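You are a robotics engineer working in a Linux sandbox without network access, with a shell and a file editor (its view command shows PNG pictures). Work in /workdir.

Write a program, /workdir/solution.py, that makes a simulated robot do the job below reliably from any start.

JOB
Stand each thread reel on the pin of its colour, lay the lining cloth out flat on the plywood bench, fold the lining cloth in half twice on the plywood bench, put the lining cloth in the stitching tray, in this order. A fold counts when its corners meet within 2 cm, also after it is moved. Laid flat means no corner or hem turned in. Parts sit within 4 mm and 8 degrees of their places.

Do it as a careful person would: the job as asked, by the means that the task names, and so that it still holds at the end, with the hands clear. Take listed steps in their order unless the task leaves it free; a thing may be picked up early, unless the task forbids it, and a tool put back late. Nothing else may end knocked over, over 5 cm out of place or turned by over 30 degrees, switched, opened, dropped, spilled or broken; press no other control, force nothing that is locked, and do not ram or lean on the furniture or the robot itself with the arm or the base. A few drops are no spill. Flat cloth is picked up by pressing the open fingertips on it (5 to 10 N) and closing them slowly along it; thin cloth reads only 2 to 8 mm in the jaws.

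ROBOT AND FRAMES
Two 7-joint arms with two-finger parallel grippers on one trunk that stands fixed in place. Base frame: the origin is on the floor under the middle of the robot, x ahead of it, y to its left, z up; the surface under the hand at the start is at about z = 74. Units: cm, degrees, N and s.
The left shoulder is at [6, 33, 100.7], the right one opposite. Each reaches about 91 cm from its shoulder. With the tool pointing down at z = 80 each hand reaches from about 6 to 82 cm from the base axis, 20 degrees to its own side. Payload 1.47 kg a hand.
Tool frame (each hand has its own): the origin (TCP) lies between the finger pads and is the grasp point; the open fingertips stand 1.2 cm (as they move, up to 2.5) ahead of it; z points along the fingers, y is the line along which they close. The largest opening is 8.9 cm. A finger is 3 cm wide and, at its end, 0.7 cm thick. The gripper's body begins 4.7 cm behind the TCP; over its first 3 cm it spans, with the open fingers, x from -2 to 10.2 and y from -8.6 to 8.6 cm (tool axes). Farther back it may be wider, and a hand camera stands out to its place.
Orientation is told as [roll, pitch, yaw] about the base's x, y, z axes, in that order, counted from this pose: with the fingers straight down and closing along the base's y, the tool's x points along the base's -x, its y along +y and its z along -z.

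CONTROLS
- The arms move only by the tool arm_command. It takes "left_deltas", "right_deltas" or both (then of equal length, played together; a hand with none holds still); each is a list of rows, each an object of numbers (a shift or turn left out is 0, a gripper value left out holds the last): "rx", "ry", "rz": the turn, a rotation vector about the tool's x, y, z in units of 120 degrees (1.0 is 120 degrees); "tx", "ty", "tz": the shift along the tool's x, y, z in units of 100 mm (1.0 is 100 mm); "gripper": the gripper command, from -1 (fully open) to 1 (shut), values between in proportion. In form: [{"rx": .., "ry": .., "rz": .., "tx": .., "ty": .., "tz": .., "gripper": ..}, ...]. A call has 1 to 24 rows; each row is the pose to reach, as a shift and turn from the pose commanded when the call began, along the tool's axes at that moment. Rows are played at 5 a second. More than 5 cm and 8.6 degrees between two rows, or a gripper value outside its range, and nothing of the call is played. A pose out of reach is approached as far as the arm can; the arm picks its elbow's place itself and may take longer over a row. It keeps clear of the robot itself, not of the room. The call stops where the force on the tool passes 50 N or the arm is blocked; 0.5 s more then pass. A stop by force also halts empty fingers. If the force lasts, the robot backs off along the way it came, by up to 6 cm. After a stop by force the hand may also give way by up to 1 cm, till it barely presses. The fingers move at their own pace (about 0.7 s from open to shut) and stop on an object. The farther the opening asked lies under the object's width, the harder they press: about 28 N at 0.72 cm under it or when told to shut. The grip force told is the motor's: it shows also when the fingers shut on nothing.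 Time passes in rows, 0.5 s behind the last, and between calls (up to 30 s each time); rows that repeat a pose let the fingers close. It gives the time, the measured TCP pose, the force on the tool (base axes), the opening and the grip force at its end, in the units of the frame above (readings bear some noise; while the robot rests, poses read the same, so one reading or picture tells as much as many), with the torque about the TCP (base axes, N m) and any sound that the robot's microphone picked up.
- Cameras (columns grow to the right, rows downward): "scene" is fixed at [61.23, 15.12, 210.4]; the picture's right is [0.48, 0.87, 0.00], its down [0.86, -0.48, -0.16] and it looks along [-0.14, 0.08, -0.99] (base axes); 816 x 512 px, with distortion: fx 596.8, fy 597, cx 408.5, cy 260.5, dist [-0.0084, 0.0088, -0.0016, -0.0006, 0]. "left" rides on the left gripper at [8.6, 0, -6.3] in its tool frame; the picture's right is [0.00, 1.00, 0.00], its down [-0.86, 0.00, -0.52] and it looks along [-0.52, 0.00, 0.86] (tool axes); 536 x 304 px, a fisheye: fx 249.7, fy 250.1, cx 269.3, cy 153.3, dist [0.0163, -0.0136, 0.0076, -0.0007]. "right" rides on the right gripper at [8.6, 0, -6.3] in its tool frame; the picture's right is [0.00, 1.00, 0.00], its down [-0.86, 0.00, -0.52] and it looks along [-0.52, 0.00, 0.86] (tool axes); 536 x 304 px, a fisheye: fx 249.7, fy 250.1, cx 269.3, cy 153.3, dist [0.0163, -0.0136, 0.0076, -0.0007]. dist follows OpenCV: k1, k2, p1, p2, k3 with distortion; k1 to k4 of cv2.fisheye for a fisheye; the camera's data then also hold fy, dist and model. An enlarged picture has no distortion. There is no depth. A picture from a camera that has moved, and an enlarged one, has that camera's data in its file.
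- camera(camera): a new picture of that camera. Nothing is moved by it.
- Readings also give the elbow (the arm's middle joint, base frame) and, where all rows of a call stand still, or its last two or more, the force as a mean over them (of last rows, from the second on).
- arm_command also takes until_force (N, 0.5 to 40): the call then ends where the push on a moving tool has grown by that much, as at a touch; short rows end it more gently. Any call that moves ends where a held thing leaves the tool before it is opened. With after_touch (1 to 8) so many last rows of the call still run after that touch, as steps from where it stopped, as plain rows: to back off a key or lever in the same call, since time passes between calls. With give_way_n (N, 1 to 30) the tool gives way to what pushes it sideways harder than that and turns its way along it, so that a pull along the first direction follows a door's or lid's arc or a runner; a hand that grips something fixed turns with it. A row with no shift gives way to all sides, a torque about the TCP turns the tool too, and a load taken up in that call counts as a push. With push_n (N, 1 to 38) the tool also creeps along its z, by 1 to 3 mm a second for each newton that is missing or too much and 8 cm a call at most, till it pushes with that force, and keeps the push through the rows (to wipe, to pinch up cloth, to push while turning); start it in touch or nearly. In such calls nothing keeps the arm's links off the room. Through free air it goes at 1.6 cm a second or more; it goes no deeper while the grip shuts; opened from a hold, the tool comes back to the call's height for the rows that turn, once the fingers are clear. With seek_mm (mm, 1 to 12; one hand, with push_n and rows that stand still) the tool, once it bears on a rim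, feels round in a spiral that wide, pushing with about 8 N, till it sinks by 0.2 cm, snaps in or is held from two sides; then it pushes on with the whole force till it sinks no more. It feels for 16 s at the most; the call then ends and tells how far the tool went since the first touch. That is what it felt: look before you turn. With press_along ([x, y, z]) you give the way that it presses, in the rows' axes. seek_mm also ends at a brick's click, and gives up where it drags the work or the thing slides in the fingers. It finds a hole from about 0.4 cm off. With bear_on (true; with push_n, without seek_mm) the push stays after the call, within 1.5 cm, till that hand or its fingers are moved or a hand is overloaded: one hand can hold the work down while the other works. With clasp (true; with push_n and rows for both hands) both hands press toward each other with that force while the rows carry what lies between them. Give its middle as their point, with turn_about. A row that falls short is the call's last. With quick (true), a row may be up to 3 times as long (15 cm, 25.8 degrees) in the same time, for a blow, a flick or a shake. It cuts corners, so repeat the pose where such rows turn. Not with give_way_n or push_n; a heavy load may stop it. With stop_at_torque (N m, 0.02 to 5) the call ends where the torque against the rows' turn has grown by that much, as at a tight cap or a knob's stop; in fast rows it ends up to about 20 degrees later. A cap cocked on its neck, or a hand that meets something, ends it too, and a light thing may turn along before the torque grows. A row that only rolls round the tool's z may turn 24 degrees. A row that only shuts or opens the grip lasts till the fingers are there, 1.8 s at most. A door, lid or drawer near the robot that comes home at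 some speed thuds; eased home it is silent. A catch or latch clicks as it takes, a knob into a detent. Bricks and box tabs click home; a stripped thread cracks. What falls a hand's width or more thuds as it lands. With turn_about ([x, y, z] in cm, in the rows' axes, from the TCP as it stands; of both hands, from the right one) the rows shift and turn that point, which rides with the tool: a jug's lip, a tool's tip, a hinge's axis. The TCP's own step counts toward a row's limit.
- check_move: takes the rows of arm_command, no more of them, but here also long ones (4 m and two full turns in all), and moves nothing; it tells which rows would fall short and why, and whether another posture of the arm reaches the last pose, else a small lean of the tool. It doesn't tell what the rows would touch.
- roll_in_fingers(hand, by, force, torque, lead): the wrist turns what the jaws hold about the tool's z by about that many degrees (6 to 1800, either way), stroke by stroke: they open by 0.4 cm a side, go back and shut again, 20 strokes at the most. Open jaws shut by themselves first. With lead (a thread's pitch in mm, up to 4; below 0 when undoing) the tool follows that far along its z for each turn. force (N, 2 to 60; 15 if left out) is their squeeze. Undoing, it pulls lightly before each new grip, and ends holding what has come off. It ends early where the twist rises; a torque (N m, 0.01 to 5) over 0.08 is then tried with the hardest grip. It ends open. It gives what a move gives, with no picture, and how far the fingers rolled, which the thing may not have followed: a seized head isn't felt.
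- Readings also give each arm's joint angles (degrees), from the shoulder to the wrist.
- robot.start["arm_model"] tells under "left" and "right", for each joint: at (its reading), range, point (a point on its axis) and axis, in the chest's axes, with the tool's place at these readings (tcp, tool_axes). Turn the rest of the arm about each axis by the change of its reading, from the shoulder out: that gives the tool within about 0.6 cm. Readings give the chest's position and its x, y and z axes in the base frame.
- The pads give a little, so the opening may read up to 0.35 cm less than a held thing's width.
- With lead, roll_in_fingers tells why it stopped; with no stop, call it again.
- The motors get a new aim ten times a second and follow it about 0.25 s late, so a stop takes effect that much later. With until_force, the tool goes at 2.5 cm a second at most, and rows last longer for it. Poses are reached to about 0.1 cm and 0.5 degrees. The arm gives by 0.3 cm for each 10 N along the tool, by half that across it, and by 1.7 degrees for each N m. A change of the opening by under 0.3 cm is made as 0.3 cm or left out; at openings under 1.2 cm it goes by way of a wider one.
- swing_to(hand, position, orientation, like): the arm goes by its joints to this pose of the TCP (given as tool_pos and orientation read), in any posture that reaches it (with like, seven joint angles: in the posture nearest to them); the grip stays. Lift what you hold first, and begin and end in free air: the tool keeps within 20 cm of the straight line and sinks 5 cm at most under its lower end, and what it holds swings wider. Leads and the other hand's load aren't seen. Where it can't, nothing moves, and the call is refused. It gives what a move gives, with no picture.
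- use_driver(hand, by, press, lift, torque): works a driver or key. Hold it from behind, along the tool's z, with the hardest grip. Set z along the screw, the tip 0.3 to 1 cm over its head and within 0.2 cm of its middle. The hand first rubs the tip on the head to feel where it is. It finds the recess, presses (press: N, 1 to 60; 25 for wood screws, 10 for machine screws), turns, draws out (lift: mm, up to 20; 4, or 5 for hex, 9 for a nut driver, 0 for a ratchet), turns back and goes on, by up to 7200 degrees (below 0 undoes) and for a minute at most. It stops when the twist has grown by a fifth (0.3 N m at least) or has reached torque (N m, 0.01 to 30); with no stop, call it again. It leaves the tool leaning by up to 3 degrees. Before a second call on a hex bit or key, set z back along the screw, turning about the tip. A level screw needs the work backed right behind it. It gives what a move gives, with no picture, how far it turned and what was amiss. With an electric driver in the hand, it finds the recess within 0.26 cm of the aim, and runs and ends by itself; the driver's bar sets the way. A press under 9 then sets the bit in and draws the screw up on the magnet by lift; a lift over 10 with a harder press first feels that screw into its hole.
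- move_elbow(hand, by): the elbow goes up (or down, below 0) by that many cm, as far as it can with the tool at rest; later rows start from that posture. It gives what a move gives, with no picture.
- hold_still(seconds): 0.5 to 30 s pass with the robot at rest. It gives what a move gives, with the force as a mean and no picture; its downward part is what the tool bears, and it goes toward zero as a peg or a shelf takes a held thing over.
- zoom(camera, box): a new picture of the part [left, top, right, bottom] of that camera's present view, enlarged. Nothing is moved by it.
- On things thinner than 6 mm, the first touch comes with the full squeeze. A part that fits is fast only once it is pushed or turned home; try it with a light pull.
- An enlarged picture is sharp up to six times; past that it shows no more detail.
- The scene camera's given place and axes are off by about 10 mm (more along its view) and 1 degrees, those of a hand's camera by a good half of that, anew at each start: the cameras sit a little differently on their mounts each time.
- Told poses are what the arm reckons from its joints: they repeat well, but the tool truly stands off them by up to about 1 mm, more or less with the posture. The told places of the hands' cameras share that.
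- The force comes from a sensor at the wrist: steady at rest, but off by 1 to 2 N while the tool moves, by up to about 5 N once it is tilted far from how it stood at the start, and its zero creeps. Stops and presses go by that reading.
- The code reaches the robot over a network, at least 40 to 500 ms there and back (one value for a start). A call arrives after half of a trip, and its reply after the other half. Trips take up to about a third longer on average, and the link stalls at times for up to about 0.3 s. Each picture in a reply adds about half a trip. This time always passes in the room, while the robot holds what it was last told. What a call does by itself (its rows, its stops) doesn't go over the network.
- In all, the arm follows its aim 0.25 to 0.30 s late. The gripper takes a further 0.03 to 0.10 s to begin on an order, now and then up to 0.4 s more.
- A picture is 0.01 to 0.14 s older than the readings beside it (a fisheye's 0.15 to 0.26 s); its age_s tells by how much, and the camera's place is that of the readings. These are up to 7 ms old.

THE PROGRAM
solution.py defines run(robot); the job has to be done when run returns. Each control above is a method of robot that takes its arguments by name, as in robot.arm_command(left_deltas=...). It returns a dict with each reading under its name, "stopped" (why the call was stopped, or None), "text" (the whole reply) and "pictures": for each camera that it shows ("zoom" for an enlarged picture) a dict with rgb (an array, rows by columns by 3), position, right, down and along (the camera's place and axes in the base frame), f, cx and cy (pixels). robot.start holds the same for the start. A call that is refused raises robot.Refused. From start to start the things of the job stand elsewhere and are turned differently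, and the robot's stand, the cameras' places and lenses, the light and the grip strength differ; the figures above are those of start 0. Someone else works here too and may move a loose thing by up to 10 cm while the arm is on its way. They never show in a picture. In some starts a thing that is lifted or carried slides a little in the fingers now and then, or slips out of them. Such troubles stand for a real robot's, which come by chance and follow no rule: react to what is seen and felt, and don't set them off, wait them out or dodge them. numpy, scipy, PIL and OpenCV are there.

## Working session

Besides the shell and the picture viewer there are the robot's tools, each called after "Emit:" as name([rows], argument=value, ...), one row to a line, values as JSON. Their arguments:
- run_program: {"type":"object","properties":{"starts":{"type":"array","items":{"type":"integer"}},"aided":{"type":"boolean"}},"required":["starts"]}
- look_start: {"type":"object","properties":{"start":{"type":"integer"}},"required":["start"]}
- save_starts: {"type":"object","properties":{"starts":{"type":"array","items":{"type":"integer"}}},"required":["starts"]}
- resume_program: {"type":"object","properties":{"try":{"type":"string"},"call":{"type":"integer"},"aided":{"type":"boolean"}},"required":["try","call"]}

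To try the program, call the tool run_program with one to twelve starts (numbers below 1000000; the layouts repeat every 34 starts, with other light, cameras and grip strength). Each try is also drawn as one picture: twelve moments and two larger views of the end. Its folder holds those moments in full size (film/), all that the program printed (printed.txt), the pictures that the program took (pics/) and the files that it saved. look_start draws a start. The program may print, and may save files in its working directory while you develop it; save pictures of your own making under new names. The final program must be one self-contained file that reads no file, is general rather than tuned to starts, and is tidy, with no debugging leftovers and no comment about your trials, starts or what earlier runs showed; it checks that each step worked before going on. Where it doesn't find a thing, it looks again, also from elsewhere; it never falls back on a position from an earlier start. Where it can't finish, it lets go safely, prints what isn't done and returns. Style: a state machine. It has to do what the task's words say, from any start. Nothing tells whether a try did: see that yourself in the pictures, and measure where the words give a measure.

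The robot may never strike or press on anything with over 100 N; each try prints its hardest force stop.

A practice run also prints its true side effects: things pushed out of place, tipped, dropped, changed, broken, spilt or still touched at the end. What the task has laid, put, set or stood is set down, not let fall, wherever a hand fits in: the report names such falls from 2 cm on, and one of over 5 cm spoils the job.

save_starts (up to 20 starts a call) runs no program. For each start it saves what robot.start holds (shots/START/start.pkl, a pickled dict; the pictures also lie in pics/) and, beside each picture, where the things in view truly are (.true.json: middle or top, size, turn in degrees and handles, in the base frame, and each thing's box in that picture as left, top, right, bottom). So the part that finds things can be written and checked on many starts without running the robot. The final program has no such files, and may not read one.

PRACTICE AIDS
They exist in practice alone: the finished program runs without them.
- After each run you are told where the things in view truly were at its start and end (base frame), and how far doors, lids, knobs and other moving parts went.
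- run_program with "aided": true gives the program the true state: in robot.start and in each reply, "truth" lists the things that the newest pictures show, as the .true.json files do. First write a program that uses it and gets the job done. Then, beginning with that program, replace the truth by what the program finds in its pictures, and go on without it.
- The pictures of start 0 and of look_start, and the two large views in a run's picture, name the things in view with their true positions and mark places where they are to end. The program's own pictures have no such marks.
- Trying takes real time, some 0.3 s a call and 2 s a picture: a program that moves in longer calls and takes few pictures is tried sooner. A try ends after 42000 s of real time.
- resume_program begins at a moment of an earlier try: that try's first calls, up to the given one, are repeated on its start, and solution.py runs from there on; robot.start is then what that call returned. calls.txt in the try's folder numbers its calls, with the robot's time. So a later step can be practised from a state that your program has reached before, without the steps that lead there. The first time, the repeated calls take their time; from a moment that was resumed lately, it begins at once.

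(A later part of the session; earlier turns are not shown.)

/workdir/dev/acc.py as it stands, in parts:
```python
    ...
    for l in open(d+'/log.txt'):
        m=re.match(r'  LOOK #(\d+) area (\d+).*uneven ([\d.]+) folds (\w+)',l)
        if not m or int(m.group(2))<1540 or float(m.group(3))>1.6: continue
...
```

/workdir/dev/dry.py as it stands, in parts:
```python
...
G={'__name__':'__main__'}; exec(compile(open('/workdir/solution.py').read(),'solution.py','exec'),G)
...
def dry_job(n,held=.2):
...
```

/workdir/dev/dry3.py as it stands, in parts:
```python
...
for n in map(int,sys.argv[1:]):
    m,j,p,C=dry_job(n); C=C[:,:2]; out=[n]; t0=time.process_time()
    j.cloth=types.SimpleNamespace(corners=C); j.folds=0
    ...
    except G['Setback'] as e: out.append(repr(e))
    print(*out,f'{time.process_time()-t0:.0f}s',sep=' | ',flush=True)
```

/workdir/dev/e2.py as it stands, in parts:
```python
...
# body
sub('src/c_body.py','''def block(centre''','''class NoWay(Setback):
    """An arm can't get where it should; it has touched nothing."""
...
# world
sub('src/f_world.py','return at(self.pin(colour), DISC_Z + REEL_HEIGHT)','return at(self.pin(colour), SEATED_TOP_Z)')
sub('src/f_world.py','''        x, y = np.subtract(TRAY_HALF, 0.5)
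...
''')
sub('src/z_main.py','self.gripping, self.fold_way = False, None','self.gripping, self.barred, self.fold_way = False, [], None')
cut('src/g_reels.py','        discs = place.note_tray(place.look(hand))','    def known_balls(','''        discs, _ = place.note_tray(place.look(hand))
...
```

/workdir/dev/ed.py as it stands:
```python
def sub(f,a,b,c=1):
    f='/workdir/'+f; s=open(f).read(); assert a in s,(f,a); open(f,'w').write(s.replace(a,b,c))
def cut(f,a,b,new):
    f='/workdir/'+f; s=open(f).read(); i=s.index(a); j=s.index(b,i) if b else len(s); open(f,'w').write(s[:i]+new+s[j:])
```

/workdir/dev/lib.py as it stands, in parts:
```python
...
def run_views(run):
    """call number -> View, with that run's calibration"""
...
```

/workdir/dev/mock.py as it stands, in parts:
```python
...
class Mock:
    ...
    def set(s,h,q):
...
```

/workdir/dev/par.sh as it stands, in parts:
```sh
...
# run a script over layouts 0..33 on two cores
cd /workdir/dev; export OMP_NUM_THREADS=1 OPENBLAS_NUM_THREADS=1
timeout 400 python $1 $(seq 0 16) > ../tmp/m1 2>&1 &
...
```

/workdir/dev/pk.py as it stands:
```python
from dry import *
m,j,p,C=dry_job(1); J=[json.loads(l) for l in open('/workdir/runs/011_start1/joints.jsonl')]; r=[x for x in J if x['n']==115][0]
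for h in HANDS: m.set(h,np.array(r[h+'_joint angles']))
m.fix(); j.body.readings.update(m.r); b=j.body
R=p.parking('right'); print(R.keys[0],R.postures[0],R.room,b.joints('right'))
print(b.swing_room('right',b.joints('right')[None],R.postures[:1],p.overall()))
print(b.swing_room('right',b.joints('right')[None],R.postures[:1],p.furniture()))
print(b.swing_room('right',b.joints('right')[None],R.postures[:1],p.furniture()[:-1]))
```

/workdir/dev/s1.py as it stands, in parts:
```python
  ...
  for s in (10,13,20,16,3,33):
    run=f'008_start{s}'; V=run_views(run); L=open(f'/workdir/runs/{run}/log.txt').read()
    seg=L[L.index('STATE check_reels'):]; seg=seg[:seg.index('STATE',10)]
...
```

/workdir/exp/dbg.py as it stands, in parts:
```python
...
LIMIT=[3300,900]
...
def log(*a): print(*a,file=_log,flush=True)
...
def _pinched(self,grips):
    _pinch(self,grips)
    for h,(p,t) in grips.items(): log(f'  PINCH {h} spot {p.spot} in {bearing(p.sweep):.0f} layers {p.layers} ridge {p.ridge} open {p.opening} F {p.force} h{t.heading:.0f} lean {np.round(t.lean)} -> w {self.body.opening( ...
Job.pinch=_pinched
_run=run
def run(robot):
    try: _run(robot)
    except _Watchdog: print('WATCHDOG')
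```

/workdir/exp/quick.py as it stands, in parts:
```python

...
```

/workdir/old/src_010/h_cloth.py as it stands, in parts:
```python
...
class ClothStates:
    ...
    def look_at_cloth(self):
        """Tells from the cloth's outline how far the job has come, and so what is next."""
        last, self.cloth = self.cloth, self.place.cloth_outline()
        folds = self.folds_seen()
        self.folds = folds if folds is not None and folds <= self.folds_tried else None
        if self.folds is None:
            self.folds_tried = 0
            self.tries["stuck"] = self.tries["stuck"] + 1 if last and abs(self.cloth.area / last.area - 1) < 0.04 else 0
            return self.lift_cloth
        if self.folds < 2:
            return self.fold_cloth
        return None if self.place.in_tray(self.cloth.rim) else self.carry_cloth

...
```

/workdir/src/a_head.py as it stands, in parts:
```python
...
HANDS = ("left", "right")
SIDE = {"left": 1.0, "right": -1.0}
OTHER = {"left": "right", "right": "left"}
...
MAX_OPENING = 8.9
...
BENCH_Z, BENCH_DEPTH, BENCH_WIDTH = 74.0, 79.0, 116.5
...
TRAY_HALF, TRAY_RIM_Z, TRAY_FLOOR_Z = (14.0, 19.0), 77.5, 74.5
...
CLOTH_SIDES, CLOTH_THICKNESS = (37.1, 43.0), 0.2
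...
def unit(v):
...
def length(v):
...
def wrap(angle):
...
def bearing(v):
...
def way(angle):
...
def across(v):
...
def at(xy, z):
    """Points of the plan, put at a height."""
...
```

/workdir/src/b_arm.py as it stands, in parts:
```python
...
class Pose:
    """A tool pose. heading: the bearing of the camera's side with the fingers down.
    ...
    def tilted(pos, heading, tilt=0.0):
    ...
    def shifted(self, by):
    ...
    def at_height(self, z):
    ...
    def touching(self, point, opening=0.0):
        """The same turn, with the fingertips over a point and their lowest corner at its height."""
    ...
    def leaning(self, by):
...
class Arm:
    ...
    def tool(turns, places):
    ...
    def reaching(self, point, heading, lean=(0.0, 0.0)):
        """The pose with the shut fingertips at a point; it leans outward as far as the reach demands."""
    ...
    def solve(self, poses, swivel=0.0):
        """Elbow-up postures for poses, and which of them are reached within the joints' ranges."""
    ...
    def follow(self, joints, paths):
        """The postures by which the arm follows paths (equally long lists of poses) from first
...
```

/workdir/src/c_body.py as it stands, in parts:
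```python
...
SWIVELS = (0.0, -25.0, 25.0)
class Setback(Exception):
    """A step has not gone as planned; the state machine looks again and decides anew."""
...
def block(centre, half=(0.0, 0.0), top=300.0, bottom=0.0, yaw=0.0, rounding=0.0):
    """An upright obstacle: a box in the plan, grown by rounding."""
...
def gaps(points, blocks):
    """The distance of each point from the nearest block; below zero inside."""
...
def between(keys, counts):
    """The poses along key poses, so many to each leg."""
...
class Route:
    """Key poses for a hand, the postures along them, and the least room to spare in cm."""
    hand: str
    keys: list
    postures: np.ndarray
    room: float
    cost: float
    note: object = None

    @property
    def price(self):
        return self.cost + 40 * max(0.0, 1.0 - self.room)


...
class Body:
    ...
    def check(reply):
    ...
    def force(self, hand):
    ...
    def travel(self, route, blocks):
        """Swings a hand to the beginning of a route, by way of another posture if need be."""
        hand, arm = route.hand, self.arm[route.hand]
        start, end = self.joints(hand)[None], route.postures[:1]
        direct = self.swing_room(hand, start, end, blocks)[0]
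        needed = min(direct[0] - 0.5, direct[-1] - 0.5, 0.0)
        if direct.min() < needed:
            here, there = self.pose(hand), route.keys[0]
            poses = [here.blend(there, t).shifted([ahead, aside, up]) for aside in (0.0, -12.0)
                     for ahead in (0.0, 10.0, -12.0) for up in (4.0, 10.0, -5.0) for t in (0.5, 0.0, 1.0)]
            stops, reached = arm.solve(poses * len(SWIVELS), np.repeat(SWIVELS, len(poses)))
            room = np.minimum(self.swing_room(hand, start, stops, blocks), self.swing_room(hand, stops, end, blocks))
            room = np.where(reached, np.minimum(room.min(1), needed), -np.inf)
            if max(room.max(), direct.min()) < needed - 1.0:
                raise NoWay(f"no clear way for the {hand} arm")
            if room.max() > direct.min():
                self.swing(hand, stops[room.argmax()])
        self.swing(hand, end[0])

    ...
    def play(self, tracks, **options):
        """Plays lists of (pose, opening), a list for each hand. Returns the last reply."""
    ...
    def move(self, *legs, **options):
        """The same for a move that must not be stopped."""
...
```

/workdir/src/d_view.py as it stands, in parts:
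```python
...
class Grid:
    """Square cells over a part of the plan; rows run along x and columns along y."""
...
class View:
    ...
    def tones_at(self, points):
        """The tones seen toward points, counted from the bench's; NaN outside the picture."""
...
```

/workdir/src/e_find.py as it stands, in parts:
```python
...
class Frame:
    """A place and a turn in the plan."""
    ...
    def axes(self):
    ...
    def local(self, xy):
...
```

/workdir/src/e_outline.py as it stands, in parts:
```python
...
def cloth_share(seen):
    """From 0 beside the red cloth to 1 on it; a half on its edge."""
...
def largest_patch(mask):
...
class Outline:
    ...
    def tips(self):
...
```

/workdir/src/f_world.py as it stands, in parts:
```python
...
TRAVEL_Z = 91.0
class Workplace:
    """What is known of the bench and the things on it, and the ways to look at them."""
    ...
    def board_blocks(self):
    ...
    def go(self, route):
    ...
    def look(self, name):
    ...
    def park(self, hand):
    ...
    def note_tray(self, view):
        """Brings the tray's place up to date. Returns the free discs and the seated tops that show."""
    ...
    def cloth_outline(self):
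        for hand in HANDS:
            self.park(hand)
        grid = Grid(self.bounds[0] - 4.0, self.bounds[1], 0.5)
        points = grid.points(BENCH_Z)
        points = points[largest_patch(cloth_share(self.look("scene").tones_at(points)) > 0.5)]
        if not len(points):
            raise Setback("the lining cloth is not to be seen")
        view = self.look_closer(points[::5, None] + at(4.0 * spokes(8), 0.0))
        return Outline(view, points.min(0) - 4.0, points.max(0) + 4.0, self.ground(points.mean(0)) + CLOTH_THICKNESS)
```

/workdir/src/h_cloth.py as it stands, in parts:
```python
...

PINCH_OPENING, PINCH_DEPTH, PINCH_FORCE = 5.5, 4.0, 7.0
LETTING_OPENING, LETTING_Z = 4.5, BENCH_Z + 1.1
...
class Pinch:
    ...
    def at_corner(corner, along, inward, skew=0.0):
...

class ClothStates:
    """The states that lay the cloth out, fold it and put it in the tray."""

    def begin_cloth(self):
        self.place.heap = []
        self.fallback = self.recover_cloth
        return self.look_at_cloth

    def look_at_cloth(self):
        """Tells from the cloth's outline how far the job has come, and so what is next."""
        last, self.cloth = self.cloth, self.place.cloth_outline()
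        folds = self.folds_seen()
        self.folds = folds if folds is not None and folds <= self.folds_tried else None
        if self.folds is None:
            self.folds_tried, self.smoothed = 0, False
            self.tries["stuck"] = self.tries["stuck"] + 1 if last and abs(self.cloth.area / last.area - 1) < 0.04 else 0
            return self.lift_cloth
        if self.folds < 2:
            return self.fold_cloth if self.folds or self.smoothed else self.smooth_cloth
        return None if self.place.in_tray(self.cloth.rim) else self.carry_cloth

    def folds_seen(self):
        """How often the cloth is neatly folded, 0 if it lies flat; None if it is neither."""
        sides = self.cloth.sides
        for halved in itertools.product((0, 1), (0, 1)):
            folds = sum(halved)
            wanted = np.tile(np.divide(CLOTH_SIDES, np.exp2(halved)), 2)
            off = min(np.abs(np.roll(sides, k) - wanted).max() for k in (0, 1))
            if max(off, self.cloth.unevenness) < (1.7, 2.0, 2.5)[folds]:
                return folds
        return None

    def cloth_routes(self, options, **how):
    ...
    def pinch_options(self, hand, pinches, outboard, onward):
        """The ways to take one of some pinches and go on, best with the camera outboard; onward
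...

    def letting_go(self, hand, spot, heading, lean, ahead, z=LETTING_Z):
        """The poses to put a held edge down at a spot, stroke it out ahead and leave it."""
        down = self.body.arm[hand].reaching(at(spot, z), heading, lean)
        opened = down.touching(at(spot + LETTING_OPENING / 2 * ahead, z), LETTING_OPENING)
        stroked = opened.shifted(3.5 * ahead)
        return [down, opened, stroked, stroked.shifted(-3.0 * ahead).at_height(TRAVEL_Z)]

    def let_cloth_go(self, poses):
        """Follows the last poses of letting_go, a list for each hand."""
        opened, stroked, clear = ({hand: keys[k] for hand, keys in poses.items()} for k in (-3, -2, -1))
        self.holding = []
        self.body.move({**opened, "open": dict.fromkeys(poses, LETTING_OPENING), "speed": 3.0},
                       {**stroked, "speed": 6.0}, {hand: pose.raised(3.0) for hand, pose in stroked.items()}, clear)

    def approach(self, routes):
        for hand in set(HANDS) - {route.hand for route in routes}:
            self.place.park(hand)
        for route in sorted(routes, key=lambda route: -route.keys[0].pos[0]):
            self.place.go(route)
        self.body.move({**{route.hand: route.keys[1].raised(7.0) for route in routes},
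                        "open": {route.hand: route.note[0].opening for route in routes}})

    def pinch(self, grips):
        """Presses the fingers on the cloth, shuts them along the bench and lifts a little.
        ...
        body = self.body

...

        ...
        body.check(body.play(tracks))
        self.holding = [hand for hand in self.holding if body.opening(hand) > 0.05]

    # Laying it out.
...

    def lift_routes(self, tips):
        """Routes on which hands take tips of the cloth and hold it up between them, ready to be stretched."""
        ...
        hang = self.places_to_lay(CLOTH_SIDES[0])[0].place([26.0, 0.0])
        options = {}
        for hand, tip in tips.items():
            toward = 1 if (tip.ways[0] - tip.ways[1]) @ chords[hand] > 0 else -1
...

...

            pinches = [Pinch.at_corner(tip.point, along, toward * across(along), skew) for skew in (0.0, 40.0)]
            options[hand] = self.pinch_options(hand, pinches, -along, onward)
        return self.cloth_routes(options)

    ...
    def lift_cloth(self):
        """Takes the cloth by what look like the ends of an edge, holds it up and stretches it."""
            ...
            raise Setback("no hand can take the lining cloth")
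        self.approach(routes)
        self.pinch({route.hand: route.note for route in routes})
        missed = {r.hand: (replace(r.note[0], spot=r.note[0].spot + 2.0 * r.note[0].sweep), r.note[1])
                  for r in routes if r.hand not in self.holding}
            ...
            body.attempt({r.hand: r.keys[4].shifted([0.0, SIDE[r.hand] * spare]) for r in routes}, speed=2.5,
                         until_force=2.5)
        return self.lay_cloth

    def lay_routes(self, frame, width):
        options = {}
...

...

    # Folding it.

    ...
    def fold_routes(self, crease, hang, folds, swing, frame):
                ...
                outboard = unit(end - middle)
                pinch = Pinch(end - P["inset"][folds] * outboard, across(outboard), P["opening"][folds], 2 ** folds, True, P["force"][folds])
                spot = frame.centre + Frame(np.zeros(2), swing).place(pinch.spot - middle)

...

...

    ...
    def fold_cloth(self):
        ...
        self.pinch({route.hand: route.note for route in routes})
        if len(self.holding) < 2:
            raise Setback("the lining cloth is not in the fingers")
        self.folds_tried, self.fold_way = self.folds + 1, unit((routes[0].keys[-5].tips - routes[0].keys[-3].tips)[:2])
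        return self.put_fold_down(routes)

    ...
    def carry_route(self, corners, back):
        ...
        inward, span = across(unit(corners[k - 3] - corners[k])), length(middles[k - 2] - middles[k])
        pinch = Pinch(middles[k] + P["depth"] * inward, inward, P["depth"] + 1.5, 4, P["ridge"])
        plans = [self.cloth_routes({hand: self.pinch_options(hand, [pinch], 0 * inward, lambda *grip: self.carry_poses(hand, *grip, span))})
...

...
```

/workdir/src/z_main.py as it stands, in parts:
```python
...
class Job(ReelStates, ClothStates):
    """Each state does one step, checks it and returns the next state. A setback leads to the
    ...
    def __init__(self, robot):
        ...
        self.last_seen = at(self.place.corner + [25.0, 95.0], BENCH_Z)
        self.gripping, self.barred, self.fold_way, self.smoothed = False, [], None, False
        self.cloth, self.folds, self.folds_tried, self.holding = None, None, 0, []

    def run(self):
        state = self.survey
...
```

```bash
cd /workdir && cat > /tmp/e.py <<'E'
import sys; sys.path.insert(0,'/workdir/dev')
from ed import *
sub('src/c_body.py','''                     for ahead in (0.0, 10.0, -12.0) for up in (4.0, 10.0, -5.0) for t in (0.5, 0.0, 1.0)]
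            stops, reached = arm.solve(poses * len(SWIVELS), np.repeat(SWIVELS, len(poses)))
''','''                     for ahead in (0.0, 10.0, -12.0) for up in (4.0, 10.0, -5.0, 18.0) for t in (0.5, 0.0, 1.0)]
            stops, reached = arm.solve(poses * len(SWIVELS), np.repeat(SWIVELS, len(poses)))
            followed, kept = arm.follow(start.repeat(len(poses), 0), [between([here, pose], [8]) for pose in poses])
            stops, reached = np.vstack([stops, followed[:, -1]]), np.concatenate([reached, kept])
''')
f='src/h_cloth.py'
cut(f,'PINCH_OPENING, PINCH_DEPTH','class ClothStates:','''PINCH_OPENING = 5.5
ARM_GIVE = 0.03  # cm for each newton
LAYER = 0.1  # cm of pressed cloth
P = dict(opening=(5.0, 6.0), force=(8.0, 11.0), lean=(20.0, 20.0), drag=(1.0, 1.0), inset=(2.0, 2.0),
         depth=3.0, even=False, lift=(5.8, 4.6), heap=(4.0, 5.5), laydrag=4.0, letforce=3.0, spread=3.0, carryforce=9.0)


@dataclass(frozen=True)
class Pinch:
    """Both fingers pressed on the cloth, to meet at a spot. One stays on the spot while the other
    sweeps toward it, or both move evenly."""
    spot: np.ndarray
    sweep: np.ndarray
    opening: float
    force: float = 8.0
    layers: int = 1
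    even: bool = False

    def pose(self, turn, opening, z):
        if self.even:
            return turn.touching(at(self.spot, z + LAYER * (self.layers - 1)), opening)
        tip = math.degrees(math.asin(LAYER * (self.layers - 1) / (opening + 1.4)))
        return turn.leaning(tip * self.sweep).touching(at(self.spot - opening / 2 * self.sweep, z), opening)


''')
sub(f,'''            return self.lift_cloth
        if self.folds < 2:
            return self.fold_cloth if self.folds or self.smoothed else self.smooth_cloth''','''            return self.smooth_cloth if self.nearly_flat() and not self.smoothed else self.lift_cloth
        if self.folds < 2:
            return self.fold_cloth if self.folds or self.smoothed else self.smooth_cloth''')
sub(f,'self.folds_tried, self.smoothed = 0, False','self.folds_tried = 0')
sub(f,'''            if max(off, self.cloth.unevenness) < (1.7, 2.0, 2.5)[folds]:
                return folds
        return None
''','''            if max(off, self.cloth.unevenness) < (1.1, 2.0, 2.5)[folds]:
                return folds
        return None

    def nearly_flat(self):
        return self.cloth.area > 0.86 * np.prod(CLOTH_SIDES) and self.cloth.unevenness < 4.0
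''')
cut(f,'    def letting_go(','    def approach(','')
cut(f,'    def pinch(','    def lift_routes(','''    def press(self, grips, shut=False):
        """Puts the fingers down on the cloth. grips: for each hand a pinch and the turn of the tool.
        Returns the height to which each hand has to go for its force."""
        body = self.body

        def poses(z, short=0.0):
            return {hand: pinch.pose(turn, pinch.opening * (not shut), z).shifted(short * pinch.sweep * (not pinch.even))
                    for hand, (pinch, turn) in grips.items()}

        free = {hand: body.force(hand)[2] for hand in grips}
        body.move({**poses(BENCH_Z + 1.8, 1.0), "speed": 10.0,
                   "open": {hand: pinch.opening * (not shut) for hand, (pinch, _) in grips.items()}},
                  {**poses(BENCH_Z + 0.5), "speed": 5.0}, {**poses(BENCH_Z), "speed": 3.0})
        return {hand: BENCH_Z + 1.3 * ARM_GIVE * np.clip(body.force(hand)[2] - free[hand] - pinch.force, -10.0, 10.0 * (shut or pinch.even))
                for hand, (pinch, _) in grips.items()}

    def pinch(self, grips):
        """Presses the open fingers on the cloth, shuts them along the bench and lifts a little."""
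        body, tracks = self.body, {}
        for hand, z in self.press(grips).items():
            pinch, turn = grips[hand]
            openings = [pinch.opening, *np.linspace(pinch.opening, 0.0, 11), 0.0, 0.0]
            tracks[hand] = [(pinch.pose(turn, opening, z if opening > 0.3 else BENCH_Z + 0.1), opening) for opening in openings]
        self.holding = {**self.holding, **grips}
        body.check(body.play(tracks))
        for angle in (25.0, -35.0):
            jammed = {hand: grip for hand, grip in grips.items() if body.opening(hand) > 0.35 + 2 * LAYER * grip[0].layers}
            if jammed:
                shut = {hand: pinch.pose(turn, 0.0, BENCH_Z + 0.1) for hand, (pinch, turn) in jammed.items()}
                tipped = {hand: pinch.pose(turn.leaning(angle * pinch.sweep), 2.0, BENCH_Z + 0.1) for hand, (pinch, turn) in jammed.items()}
                body.move({"open": dict.fromkeys(jammed, 2.0)}, tipped, {"open": dict.fromkeys(jammed, 0.0)}, shut)
        self.note_holds()

    def note_holds(self):
        self.holding = {hand: grip for hand, grip in self.holding.items() if self.body.opening(hand) > 0.05}

    def spread(self, grips):
        """Presses the shut fingers on the cloth, opens them along the bench and takes them up."""
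        tracks = {}
        for hand, z in self.press(grips, shut=True).items():
            pinch, turn = grips[hand]
            steps = [(opening, z) for opening in np.linspace(0.0, pinch.opening, 8)]
            steps += [(pinch.opening, height) for height in (z, z + 1.0, *np.linspace(z + 4.0, TRAVEL_Z - 2.0, 4))]
            tracks[hand] = [(pinch.pose(turn, opening, height), opening) for opening, height in steps]
        self.holding = {}
        self.body.check(self.body.play(tracks))

    # Laying it out.

    def places_to_lay(self, width, front=28.0):
        """Frames for the cloth's near edge on the bare bench, the best first."""
        place = self.place
        depth = CLOTH_SIDES[int(width < np.mean(CLOTH_SIDES))]
        shape = Grid((0.0, -0.5), (1.01, 0.51), 1 / 16).points(0.0)[..., :2].reshape(-1, 2) * [depth, width]
        frames = [Frame(place.corner + [ahead, aside], turn) for ahead in (3.0, 5.5, 8.0, 11.0)
                  for aside in np.arange(45.0, 95.0) for turn in range(-20, 21, 4)]
        blocks = [block(place.tray.centre, TRAY_HALF, yaw=place.tray.yaw, rounding=1.0), *place.board_blocks()]
        points = np.array([frame.place(shape) for frame in frames])
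        free = gaps(at(points, BENCH_Z - 30.0), blocks).min(1)
        nearest = points[..., 0].min(1)
        cost = (4 * np.maximum(2.5 - free, 0) - 0.3 * np.minimum(free, 6.0) + 6 * np.maximum(place.corner[0] + 2.5 - nearest, 0)
                + 0.3 * np.abs(nearest - front) + np.array([abs(f.yaw) / 5 + abs(f.centre[1]) / 10 for f in frames]))
        best = []
        for k in np.argsort(cost)[:400]:
            if all(length(frames[k].centre - f.centre) + abs(frames[k].yaw - f.yaw) / 4 > 2.4 for f in best):
                best.append(frames[k])
        return best[:14]

''')
sub(f,'''            pinches = [Pinch.at_corner(tip.point, along, toward * across(along), skew) for skew in (0.0, 40.0)]
''','''            inward = toward * across(along)
            pinches = [Pinch(tip.point + (2.0 + skew / 25) * along + self.depth * inward, way(skew) @ [inward, along], opening)
                       for skew in (0.0, 40.0)]
''')
sub(f,'''        options = {}
        for hand, tip in tips.items():''','''        self.depth, opening = P["lift" if self.cloth.area > 0.6 * np.prod(CLOTH_SIDES) else "heap"]
        options = {}
        for hand, tip in tips.items():''')
sub(f,'''        self.approach(routes)
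        self.pinch({route.hand: route.note for route in routes})
        missed =''','''        self.smoothed = False
        self.approach(routes)
        self.pinch({route.hand: route.note for route in routes})
        missed =''')
cut(f,'    def lay_routes(','    # Folding it.','''    def lay_routes(self, frame, width, away):
        """Routes to trail the hanging cloth out in a frame, toward the robot or away from it."""
        span = CLOTH_SIDES[int(width + 4.0 < np.mean(CLOTH_SIDES))]
        hang, back = span - self.depth + 8.0 * (width < 28.0), frame.axes[0] * (-1 if away else 1)
        options = {}
        for hand, (pinch, _) in self.holding.items():
            arm, here = self.body.arm[hand], self.body.pose(hand)
            spot = frame.place([span - self.depth if away else self.depth, SIDE[hand] * width / 2])
            heading = here.heading + wrap(2 * (frame.yaw + 90 - here.heading)) / 2
            letting = Pinch(spot, back, pinch.opening + 1.5, P["letforce"])
            options[hand] = []
            for tilt, lean in itertools.product((0, 14, -14, 28, -28), (0, 20, 40)):
                turn = Pose.tilted(here.pos, heading, tilt)
                start = at(spot + (hang + P["laydrag"] + 2.0) * back, BENCH_Z + hang + 3.0)
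                opened = letting.pose(turn, letting.opening, BENCH_Z)
                keys = [here, arm.reaching(start, heading, lean * back), turn.touching(at(spot + 4.0 * back, BENCH_Z + 3.5)),
                        opened, opened.at_height(TRAVEL_Z)]
                options[hand].append((abs(tilt) + lean / 2, keys, (letting, turn)))
        return self.cloth_routes(options, onward=True)

    def lay_cloth(self):
        """Lowers the hanging cloth while drawing it along, so that it trails out on the bench; best
        to the side on which the pinched hem comes to lie in front of the fingers."""
        body = self.body
        self.note_holds()
        if not self.holding:
            return self.look_at_cloth
        for hand in set(HANDS) - set(self.holding):
            self.place.park(hand)
        width = length(body.pose("left").tips - body.pose("right").tips) - 0.8 if len(self.holding) == 2 else 0.0
        away = sum(way(bearing(pinch.sweep) + body.pose(hand).heading - turn.heading)[0]
                   for hand, (pinch, turn) in self.holding.items()) < -0.5 and width > 28.0
        frames = self.places_to_lay(np.clip(width + 4.0, *CLOTH_SIDES))
        widths = sorted({min(width, side - 3.0) for side in CLOTH_SIDES}, reverse=True)
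        ways = [(frame, widths[0], True) for frame in frames[:6] if away] + [(frame, w, False) for w in widths for frame in frames]
        routes = next(filter(None, itertools.starmap(self.lay_routes, ways)), None)
        if not routes:
            raise Setback("there is no way to lay the lining cloth down")
        out, low = ({route.hand: route.keys[k] for route in routes} for k in (1, 2))
        body.move({**out, "wait": 0.4}, low)
        self.spread({route.hand: route.note for route in routes})
        return self.look_at_cloth

    def smoothing(self):
        """For each corner that is short of its place, the pinch by which to spread it out."""
        cloth = self.cloth
        for corner, ahead, back in cloth.whole_corners():
            near = cloth.rim[length(cloth.rim - corner).argmin()] - corner
            if length(near) > 0.6:
                inward = unit(max(near @ ahead, 0.3) * ahead + max(near @ back, 0.3) * back)
                opening = min(2 * length(near) + 4.0, MAX_OPENING)
                aside = 1.5 * (1 - 1.414 * (inward @ ahead)) * ahead if inward @ ahead < 0.707 else 1.5 * (1 - 1.414 * (inward @ back)) * back
                yield Pinch(corner + aside + opening * inward, inward, opening, P["spread"])

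    def smooth_cloth(self):
        """Spreads the corners out: one finger holds the cloth while the other strokes it."""
        self.smoothed = True
        for pinch in sorted(self.smoothing(), key=lambda pinch: pinch.spot[1]):
            plans = [self.cloth_routes({hand: self.pinch_options(hand, [pinch], 0 * pinch.sweep, lambda pinch, turn: [
                (0.0, [pinch.pose(turn, 0.0, BENCH_Z)])])}) for hand in HANDS]
            for route in sorted(itertools.chain(*plans), key=lambda route: route.price)[:1]:
                self.place.park(OTHER[route.hand])
                self.place.go(route)
                self.spread({route.hand: route.note})
        return self.look_at_cloth

''')
sub(f,'''P["opening"][folds], 2 ** folds, True, P["force"][folds])''','''P["opening"][folds], P["force"][folds], 2 ** folds, True)''')
sub(f,'''across(outboard), P["opening"]''','''across(unit(crease[1] - crease[0])), P["opening"]''')
sub(f,'''P["depth"] + 1.5, 4, P["ridge"])''','''P["depth"] + 1.5, P["carryforce"], 4, P["even"])''')
sub(f,'''        self.holding = []
        body.move({**opened''','''        self.holding = {}
        body.move({**opened''')
sub(f,'''        if len(self.holding) < 2:
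            raise Setback("the lining cloth is not in the fingers")
        self.folds_tried''','''        if min(self.body.opening(hand) for hand in HANDS) < (0.1, 0.26)[self.folds]:
            self.spread({route.hand: (replace(route.note[0], force=4.0), route.note[1]) for route in routes})
            return self.look_at_cloth
        self.folds_tried''')
sub(f,'''        self.holding = [hand for hand in self.holding if body.opening(hand) > 0.05]
        self.tries["hanging"]''','''        self.note_holds()
        self.tries["hanging"]''')
sub(f,'self.holding = []','self.holding = {}')
sub('src/z_main.py','None, None, 0, []','None, None, 0, {}')
sub('src/e_outline.py','''    @property
    def sides(self):''','''    def whole_corners(self):
        """Where the corners of a nearly flat cloth would be if none of it were turned in, each
        with the ways of its edges. What is missing is put on the more creased side."""
        box = cv2.boxPoints(cv2.minAreaRect(self.rim.astype(np.float32))).astype(float)
        frame = Frame(box.mean(0), bearing(box[1] - box[0]))
        half = np.abs(frame.local(box[0]))
        cells = np.argwhere((self.creases > 0.02) & (self.depth > 0.9))
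        creases = frame.local(self.grid.place(cells))
        ends = np.array([[(creases[:, k] * sign > half[k] - 7.0).sum() + 20.0 for k in (0, 1)] for sign in (-1, 1)]) ** 2
        sizes = min((np.array(CLOTH_SIDES)[::k] for k in (1, -1)),
                    key=lambda sizes: 10 * np.maximum(2 * half - sizes - 1.5, 0).sum() + np.abs(sizes - 2 * half) @ (1 - ends.sum(0) / ends.sum()))
        missing = np.maximum(sizes - 2 * half, 0.0) * ends / ends.sum(0)
        (a, b), (c, d) = -half - missing[0], half + missing[1]
        whole = frame.place([(a, b), (c, b), (c, d), (a, d)])
        if np.abs(np.sort(self.sides) - np.repeat(CLOTH_SIDES, 2)).max() < 0.8:
            whole = self.corners
        return [(whole[k], unit(whole[k - 3] - whole[k]), unit(whole[k - 1] - whole[k])) for k in range(4)]

    @property
    def sides(self):''')
sub('src/f_world.py','''        points = points[largest_patch(cloth_share(self.look("scene").tones_at(points)) > 0.5)]
''','''        scene = self.look("scene")
        self.note_tray(scene)
        points = points[largest_patch(cloth_share(scene.tones_at(points)) > 0.5)]
''')
sub('exp/dbg.py','ridge {p.ridge}','ridge {p.even}')
sub('exp/dbg.py','Job.pinch=_pinched\n','''Job.pinch=_pinched
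_spread=Job.spread
def _spreaded(self,grips):
    for h,(p,t) in grips.items(): log(f'  SPREAD {h} spot {p.spot} in {bearing(p.sweep):.0f} open {p.opening:.1f} F {p.force} h{t.heading:.0f} lean {np.round(t.lean)}')
    _spread(self,grips)
Job.spread=_spreaded
''')
E
python /tmp/e.py; cat > exp/x3.py <<'E'

LIMIT[:]=[3300,1500]
_rng=np.random.default_rng()
def draw():
    c=lambda *a:float(_rng.choice(a))
    P.update(opening=(c(4.5,5.),c(5.,6.,7.)),force=(8.,c(10,14)),lean=(c(0,30),c(0,30)),drag=(c(0,1.5),c(0,1.5)),
             depth=c(2.5,3.5),even=bool(c(0,0,1)),carryforce=c(8,12),lift=[(5.8,4.6),(5.2,4.6),(6.3,4.8)][int(c(0,1,2))],
             heap=[(4.,5.5),(5.2,4.6)][int(c(0,0,1))],laydrag=c(2,6),letforce=c(2,4),spread=c(2,5))
    log('PARAM',P)
draw()
_look=Job.look_at_cloth
def _look2(self):
    n=_look(self)
    if n is None: self.folds_tried,self.smoothed,n=0,False,self.lift_cloth
    draw()
    return n
_look2.__name__='look_at_cloth'
Job.look_at_cloth=_look2
E
./build.sh exp/dbg.py exp/quick.py exp/x3.py; cd dev; cat >> pk.py <<'E'
p.park('right'); print('parked')
E
python pk.py | tail -1
cat > dry4.py <<'E'
"""lift+lay / smooth on recorded looks: dry4.py NNN starts"""
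from dry import *
from lib import run_views
for st in sys.argv[2:]:
    run=f'{sys.argv[1]}_start{st}'; V=run_views(run)
    for l in open(f'/workdir/runs/{run}/log.txt'):
        mm=re.match(r'  LOOK #(\d+) area (\d+)',l)
        if not mm: continue
        n=max(k for k in V.ns if k<=int(mm.group(1)) and V.J[k]['control']=='zoom'); v=V[n]
        m,j,p,C=dry_job(int(st)%34); t0=time.process_time()
        for h in HANDS: p.park(h)
        g=Grid((15,-70),(105,70),.5); Q=g.points(74.2); Q=Q[largest_patch(cloth_share(v.tones_at(Q))>.5)][:,:2]
        j.cloth=G['Outline'](v,Q.min(0)-4,Q.max(0)+4); out=[st,n,mm.group(2)]
        try:
            if j.nearly_flat():
                S=list(j.smoothing()); k=G['_n'][0]; sp=[]; j.spread=lambda g:sp.append(g); j.smooth_cloth(); del j.spread
                out.append(f'smooth {len(sp)}/{len(S)} '+' '.join(f'{bearing(s.sweep):.0f}:{s.opening:.0f}' for s in S))
                for h in HANDS: p.park(h)
            at_=j.body.attempt
            def att(*legs,**o):
                if o.get('until_force')==2.5: legs=[{h:j.body.pose(h).shifted([0,SIDE[h]*2.]) for h in HANDS}]
                return at_(*legs,**o)
            j.body.attempt=att
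            j.lift_cloth(); out.append('lift '+' '.join(f'{bearing(g[0].sweep):.0f}' for g in j.holding.values()))
            j.spread=lambda g:out.append('lay '+' '.join(f'{x[0].spot.round()} {bearing(x[0].sweep):.0f} t{length(x[1].lean):.0f}' for x in g.values())); j.lay_cloth()
        except G['Setback'] as e: out.append(repr(e))
        print(*out,f'{time.process_time()-t0:.0f}s',sep=' | ',flush=True)
E
export OMP_NUM_THREADS=1; (timeout 250 python dry4.py 011 2 19 > ../tmp/m1 2>&1 & timeout 250 python dry4.py 011 17 1 > ../tmp/m2 2>&1; wait; cat ../tmp/m1 ../tmp/m2 | cut -c1-200)
```

```text
parked
2 | 44 | 379 | lift 21 -156 | lay [33. -1.] 0 t14 [33. 20.] 0 t14 | 3s
2 | 58 | 1278 | lift 84 106 | lay [65. -7.] -180 t0 [65. 26.] -180 t0 | 3s
2 | 72 | 1435 | smooth 3/4 -14:7 17:9 163:8 -113:6 | lift 137 -178 | lay [65. -7.] -180 t0 [65. 26.] -180 t0 | 3s
2 | 86 | 1396 | smooth 3/4 -8:9 37:9 147:6 -102:6 | lift 141 -178 | lay [65. -7.] -180 t0 [65. 26.] -180 t0 | 3s
2 | 101 | 1586 | smooth 2/2 -63:9 -114:5 | lift -170 -162 | lay [65. -7.] -180 t0 [65. 26.] -180 t0 | 3s
2 | 116 | 1477 | smooth 4/4 -6:9 69:9 149:6 -111:8 | lift 87 64 | lay [34. -7.] 0 t0 [34. 26.] 0 t28 | 4s
2 | 133 | 1467 | smooth 3/4 -65:7 18:9 156:9 -137:5 | lift -69 -92 | lay [34. -7.] 0 t0 [34. 26.] 0 t14 | 3s
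19 | 110 | 476 | lift 30 -76 | Setback('there is no way to lay the lining cloth down') | 4s
19 | 126 | 1556 | smooth 1/1 -22:9 | lift -170 -171 | lay [65.  2.] -180 t14 [65. 35.] -180 t0 | 4s
19 | 144 | 1471 | smooth 3/3 11:9 -138:9 -11:9 | lift -4 -2 | lay [34.  2.] 0 t0 [34. 35.] 0 t28 | 3s
19 | 160 | 1498 | smooth 3/3 22:9 -141:9 -67:5 | lift 1 4 | lay [34.  2.] 0 t0 [34. 35.] 0 t14 | 3s
19 | 175 | 1579 | smooth 3/3 -44:9 45:7 126:6 | lift -177 -173 | lay [65.  2.] -180 t14 [65. 35.] -180 t0 | 4s
19 | 190 | 1569 | smooth 3/3 37:9 156:5 -129:9 | lift 175 -134 | lay [65.  2.] -180 t14 [65. 35.] -180 t0 | 6s
19 | 204 | 1581 | smooth 3/3 42:7 137:5 -138:9 | lift 4 2 | lay [39.  3.] 0 t0 [39. 36.] 0 t28 | 4s
17 | 43 | 380 | lift 130 -153 | lay [34. -0.] 0 t0 [34. 21.] 0 t14 | 5s
17 | 58 | 1272 | lift 172 178 | lay [65. -6.] -180 t0 [65. 27.] -180 t0 | 4s
17 | 73 | 1571 | smooth 3/3 -62:5 66:5 -155:6 | lift -173 -177 | lay [65. -6.] -180 t0 [65. 27.] -180 t0 | 4s
17 | 89 | 1600 | smooth 0/0  | lift -174 -178 | lay [65. -6.] -180 t0 [65. 27.] -180 t0 | 3s
17 | 102 | 1588 | smooth 0/0  | lift -174 -179 | lay [65. -6.] -180 t0 [65. 27.] -180 t0 | 4s
17 | 115 | 1549 | smooth 4/4 -36:5 62:6 117:5 -108:7 | lift 3 2 | lay [34. -6.] 0 t0 [34. 27.] 0 t28 | 5s
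17 | 131 | 1500 | smooth 3/3 -52:6 136:9 -116:5 | lift 3 -1 | lay [34. -6.] 0 t0 [34. 27.] 0 t28 | 5s
17 | 146 | 1255 | lift 99 100 | lay [37. -5.] 0 t0 [37. 26.] 0 t28 | 4s
17 | 162 | 1394 | smooth 4/4 -77:9 19:7 164:6 -142:9 | lift 94 95 | lay [39. -9.] 8 t0 [34. 24.] 8 t28 | 4s
1 | 44 | 386 | lift -169 2 | lay [32.  4.] 0 t14 [32. 25.] 0 t14 | 3s
1 | 58 | 1157 | lift -72 -95 | lay [34. -2.] 0 t28 [34. 31.] 0 t14 | 2s
1 | 73 | 1562 | smooth 3/3 -18:6 67:9 -151:5 | lift -90 -85 | lay [32. -2.] 0 t0 [32. 31.] 0 t28 | 4s
1 | 88 | 1596 | smooth 1/1 129:6 | lift 0 0 | lay [34. -2.] 0 t0 [34. 31.] 0 t14 | 4s
1 | 103 | 1597 | smooth 1/2 118:5 -154:5 | lift 97 90 | lay [37. -2.] 0 t0 [37. 31.] 0 t14 | 4s
```

```bash
cd /workdir && cat > /tmp/e.py <<'E'
import sys; sys.path.insert(0,'/workdir/dev')
from ed import *
f='src/h_cloth.py'
sub(f,'''            for tilt, lean in itertools.product((0, 14, -14, 28, -28), (0, 20, 40)):
                turn = Pose.tilted(here.pos, heading, tilt)
''','''            for tilt, tip, lean in itertools.product((0, 14, -14, 28, -28), (0, -15), (0, 20, 40)):
                turn = Pose.tilted(here.pos, heading, tilt).leaning(tip * back)
''')
sub(f,'abs(tilt) + lean / 2, keys','abs(tilt) - 3 * tip + lean / 2, keys')
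sub(f,'span - self.depth + 8.0 * (width < 28.0)','span - self.depth + 3.0 * (width < 28.0)')
E
python /tmp/e.py; ./build.sh exp/dbg.py exp/quick.py exp/x3.py; cd dev; sed -i 's/k=G\[._n.\]\[0\]; j.smooth_cloth().*/pass/; s/dry_job(n);/dry_job(n,.4);/' dry3.py; export OMP_NUM_THREADS=1; (timeout 40 python dry4.py 011 19 > ../tmp/m1 2>&1 & timeout 60 python dry3.py 1 17 > ../tmp/m2 2>&1; wait; cat ../tmp/m1 ../tmp/m2 | cut -c1-200)
python - <<'E'
from lib import *
for st in (2,3,9,16,20):
    V=run_views(f'011_start{st}'); cal=V.cal
    p=Workplace.__new__(Workplace); p.tray=Frame(np.array(cal['tray'][:2]),cal['tray'][2]); p.seated=set()
    for n in [k for k in V.ns if V.J[k]['control']=='camera' and V.J[k]['args']['camera']=='scene'][-3:-1]:
        t0=time.time(); d,t=p.note_tray(V[n]); print(st,n,p.tray,len(d),len(t),[(x['centre'],x['yaw']) for x in V.J[n]['truth'] if x['name']=='stitching tray' and 'centre' in x],round(time.time()-t0,1))
E
```

```text
19 | 110 | 476 | lift 30 -76 | lay [33.  6.] 0 t15 [33. 31.] 0 t15 | 4s
19 | 126 | 1556 | smooth 1/1 -22:9 | lift -170 -171 | lay [65.  2.] -180 t14 [65. 35.] -180 t0 | 4s
19 | 144 | 1471 | smooth 3/3 11:9 -138:9 -11:9 | lift -4 -2 | lay [34.  2.] 0 t0 [34. 35.] 0 t28 | 3s
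19 | 160 | 1498 | smooth 3/3 22:9 -141:9 -67:5 | lift 1 4 | lay [34.  2.] 0 t0 [34. 35.] 0 t28 | 3s
19 | 175 | 1579 | smooth 3/3 -44:9 45:7 126:6 | lift -177 -173 | lay [65.  2.] -180 t14 [65. 35.] -180 t0 | 4s
19 | 190 | 1569 | smooth 3/3 37:9 156:5 -129:9 | lift 175 -134 | lay [65.  2.] -180 t14 [65. 35.] -180 t0 | 6s
19 | 204 | 1581 | smooth 3/3 42:7 137:5 -138:9 | lift 4 2 | lay [42.  2.] 0 t0 [42. 35.] 0 t14 | 7s
1 | f0 0 in180 way0 37x22 | f1 17 in-90 way-90 22x19 | carry ('left', 13) | 17s
17 | f0 0 in180 way0 37x22 | f1 16 in-90 way-90 22x19 | carry ('left', 7) | 21s
2 100 Frame(centre=array([ 66.2 , -28.77]), yaw=-132.77776590424753) 5 0 [([66.2, -28.7, 76.7], -133.0)] 0.1
2 115 Frame(centre=array([ 66.19, -28.78]), yaw=-132.725827318778) 5 0 [([66.2, -28.7, 76.7], -133.0)] 0.1
3 141 Frame(centre=array([ 56.09, -29.09]), yaw=21.43022451219487) 5 0 [([56.2, -29.0, 76.7], 22.0)] 0.0
3 156 Frame(centre=array([ 56.02, -29.12]), yaw=21.381721346075818) 4 0 [([56.2, -29.0, 76.7], 22.0)] 0.0
9 115 Frame(centre=array([ 55.58, -36.  ]), yaw=105.64530290325634) 5 0 [([55.5, -36.1, 76.7], 106.0)] 0.0
9 131 Frame(centre=array([ 55.58, -35.97]), yaw=105.67804252940324) 5 0 [([55.5, -36.1, 76.7], 106.0)] 0.0
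16 152 Frame(centre=array([ 60.27, -31.71]), yaw=52.01333599620278) 4 0 [([60.2, -31.7, 76.7], 52.0)] 0.0
16 166 Frame(centre=array([ 60.28, -31.71]), yaw=52.01731241190711) 5 0 [([60.2, -31.7, 76.7], 52.0)] 0.0
20 127 Frame(centre=array([ 53.56, -31.41]), yaw=-107.46301375854263) 4 0 [([53.5, -31.5, 76.7], -107.0)] 0.0
20 142 Frame(centre=array([ 53.56, -31.45]), yaw=-107.31303071699757) 5 0 [([53.5, -31.5, 76.7], -107.0)] 0.0
```

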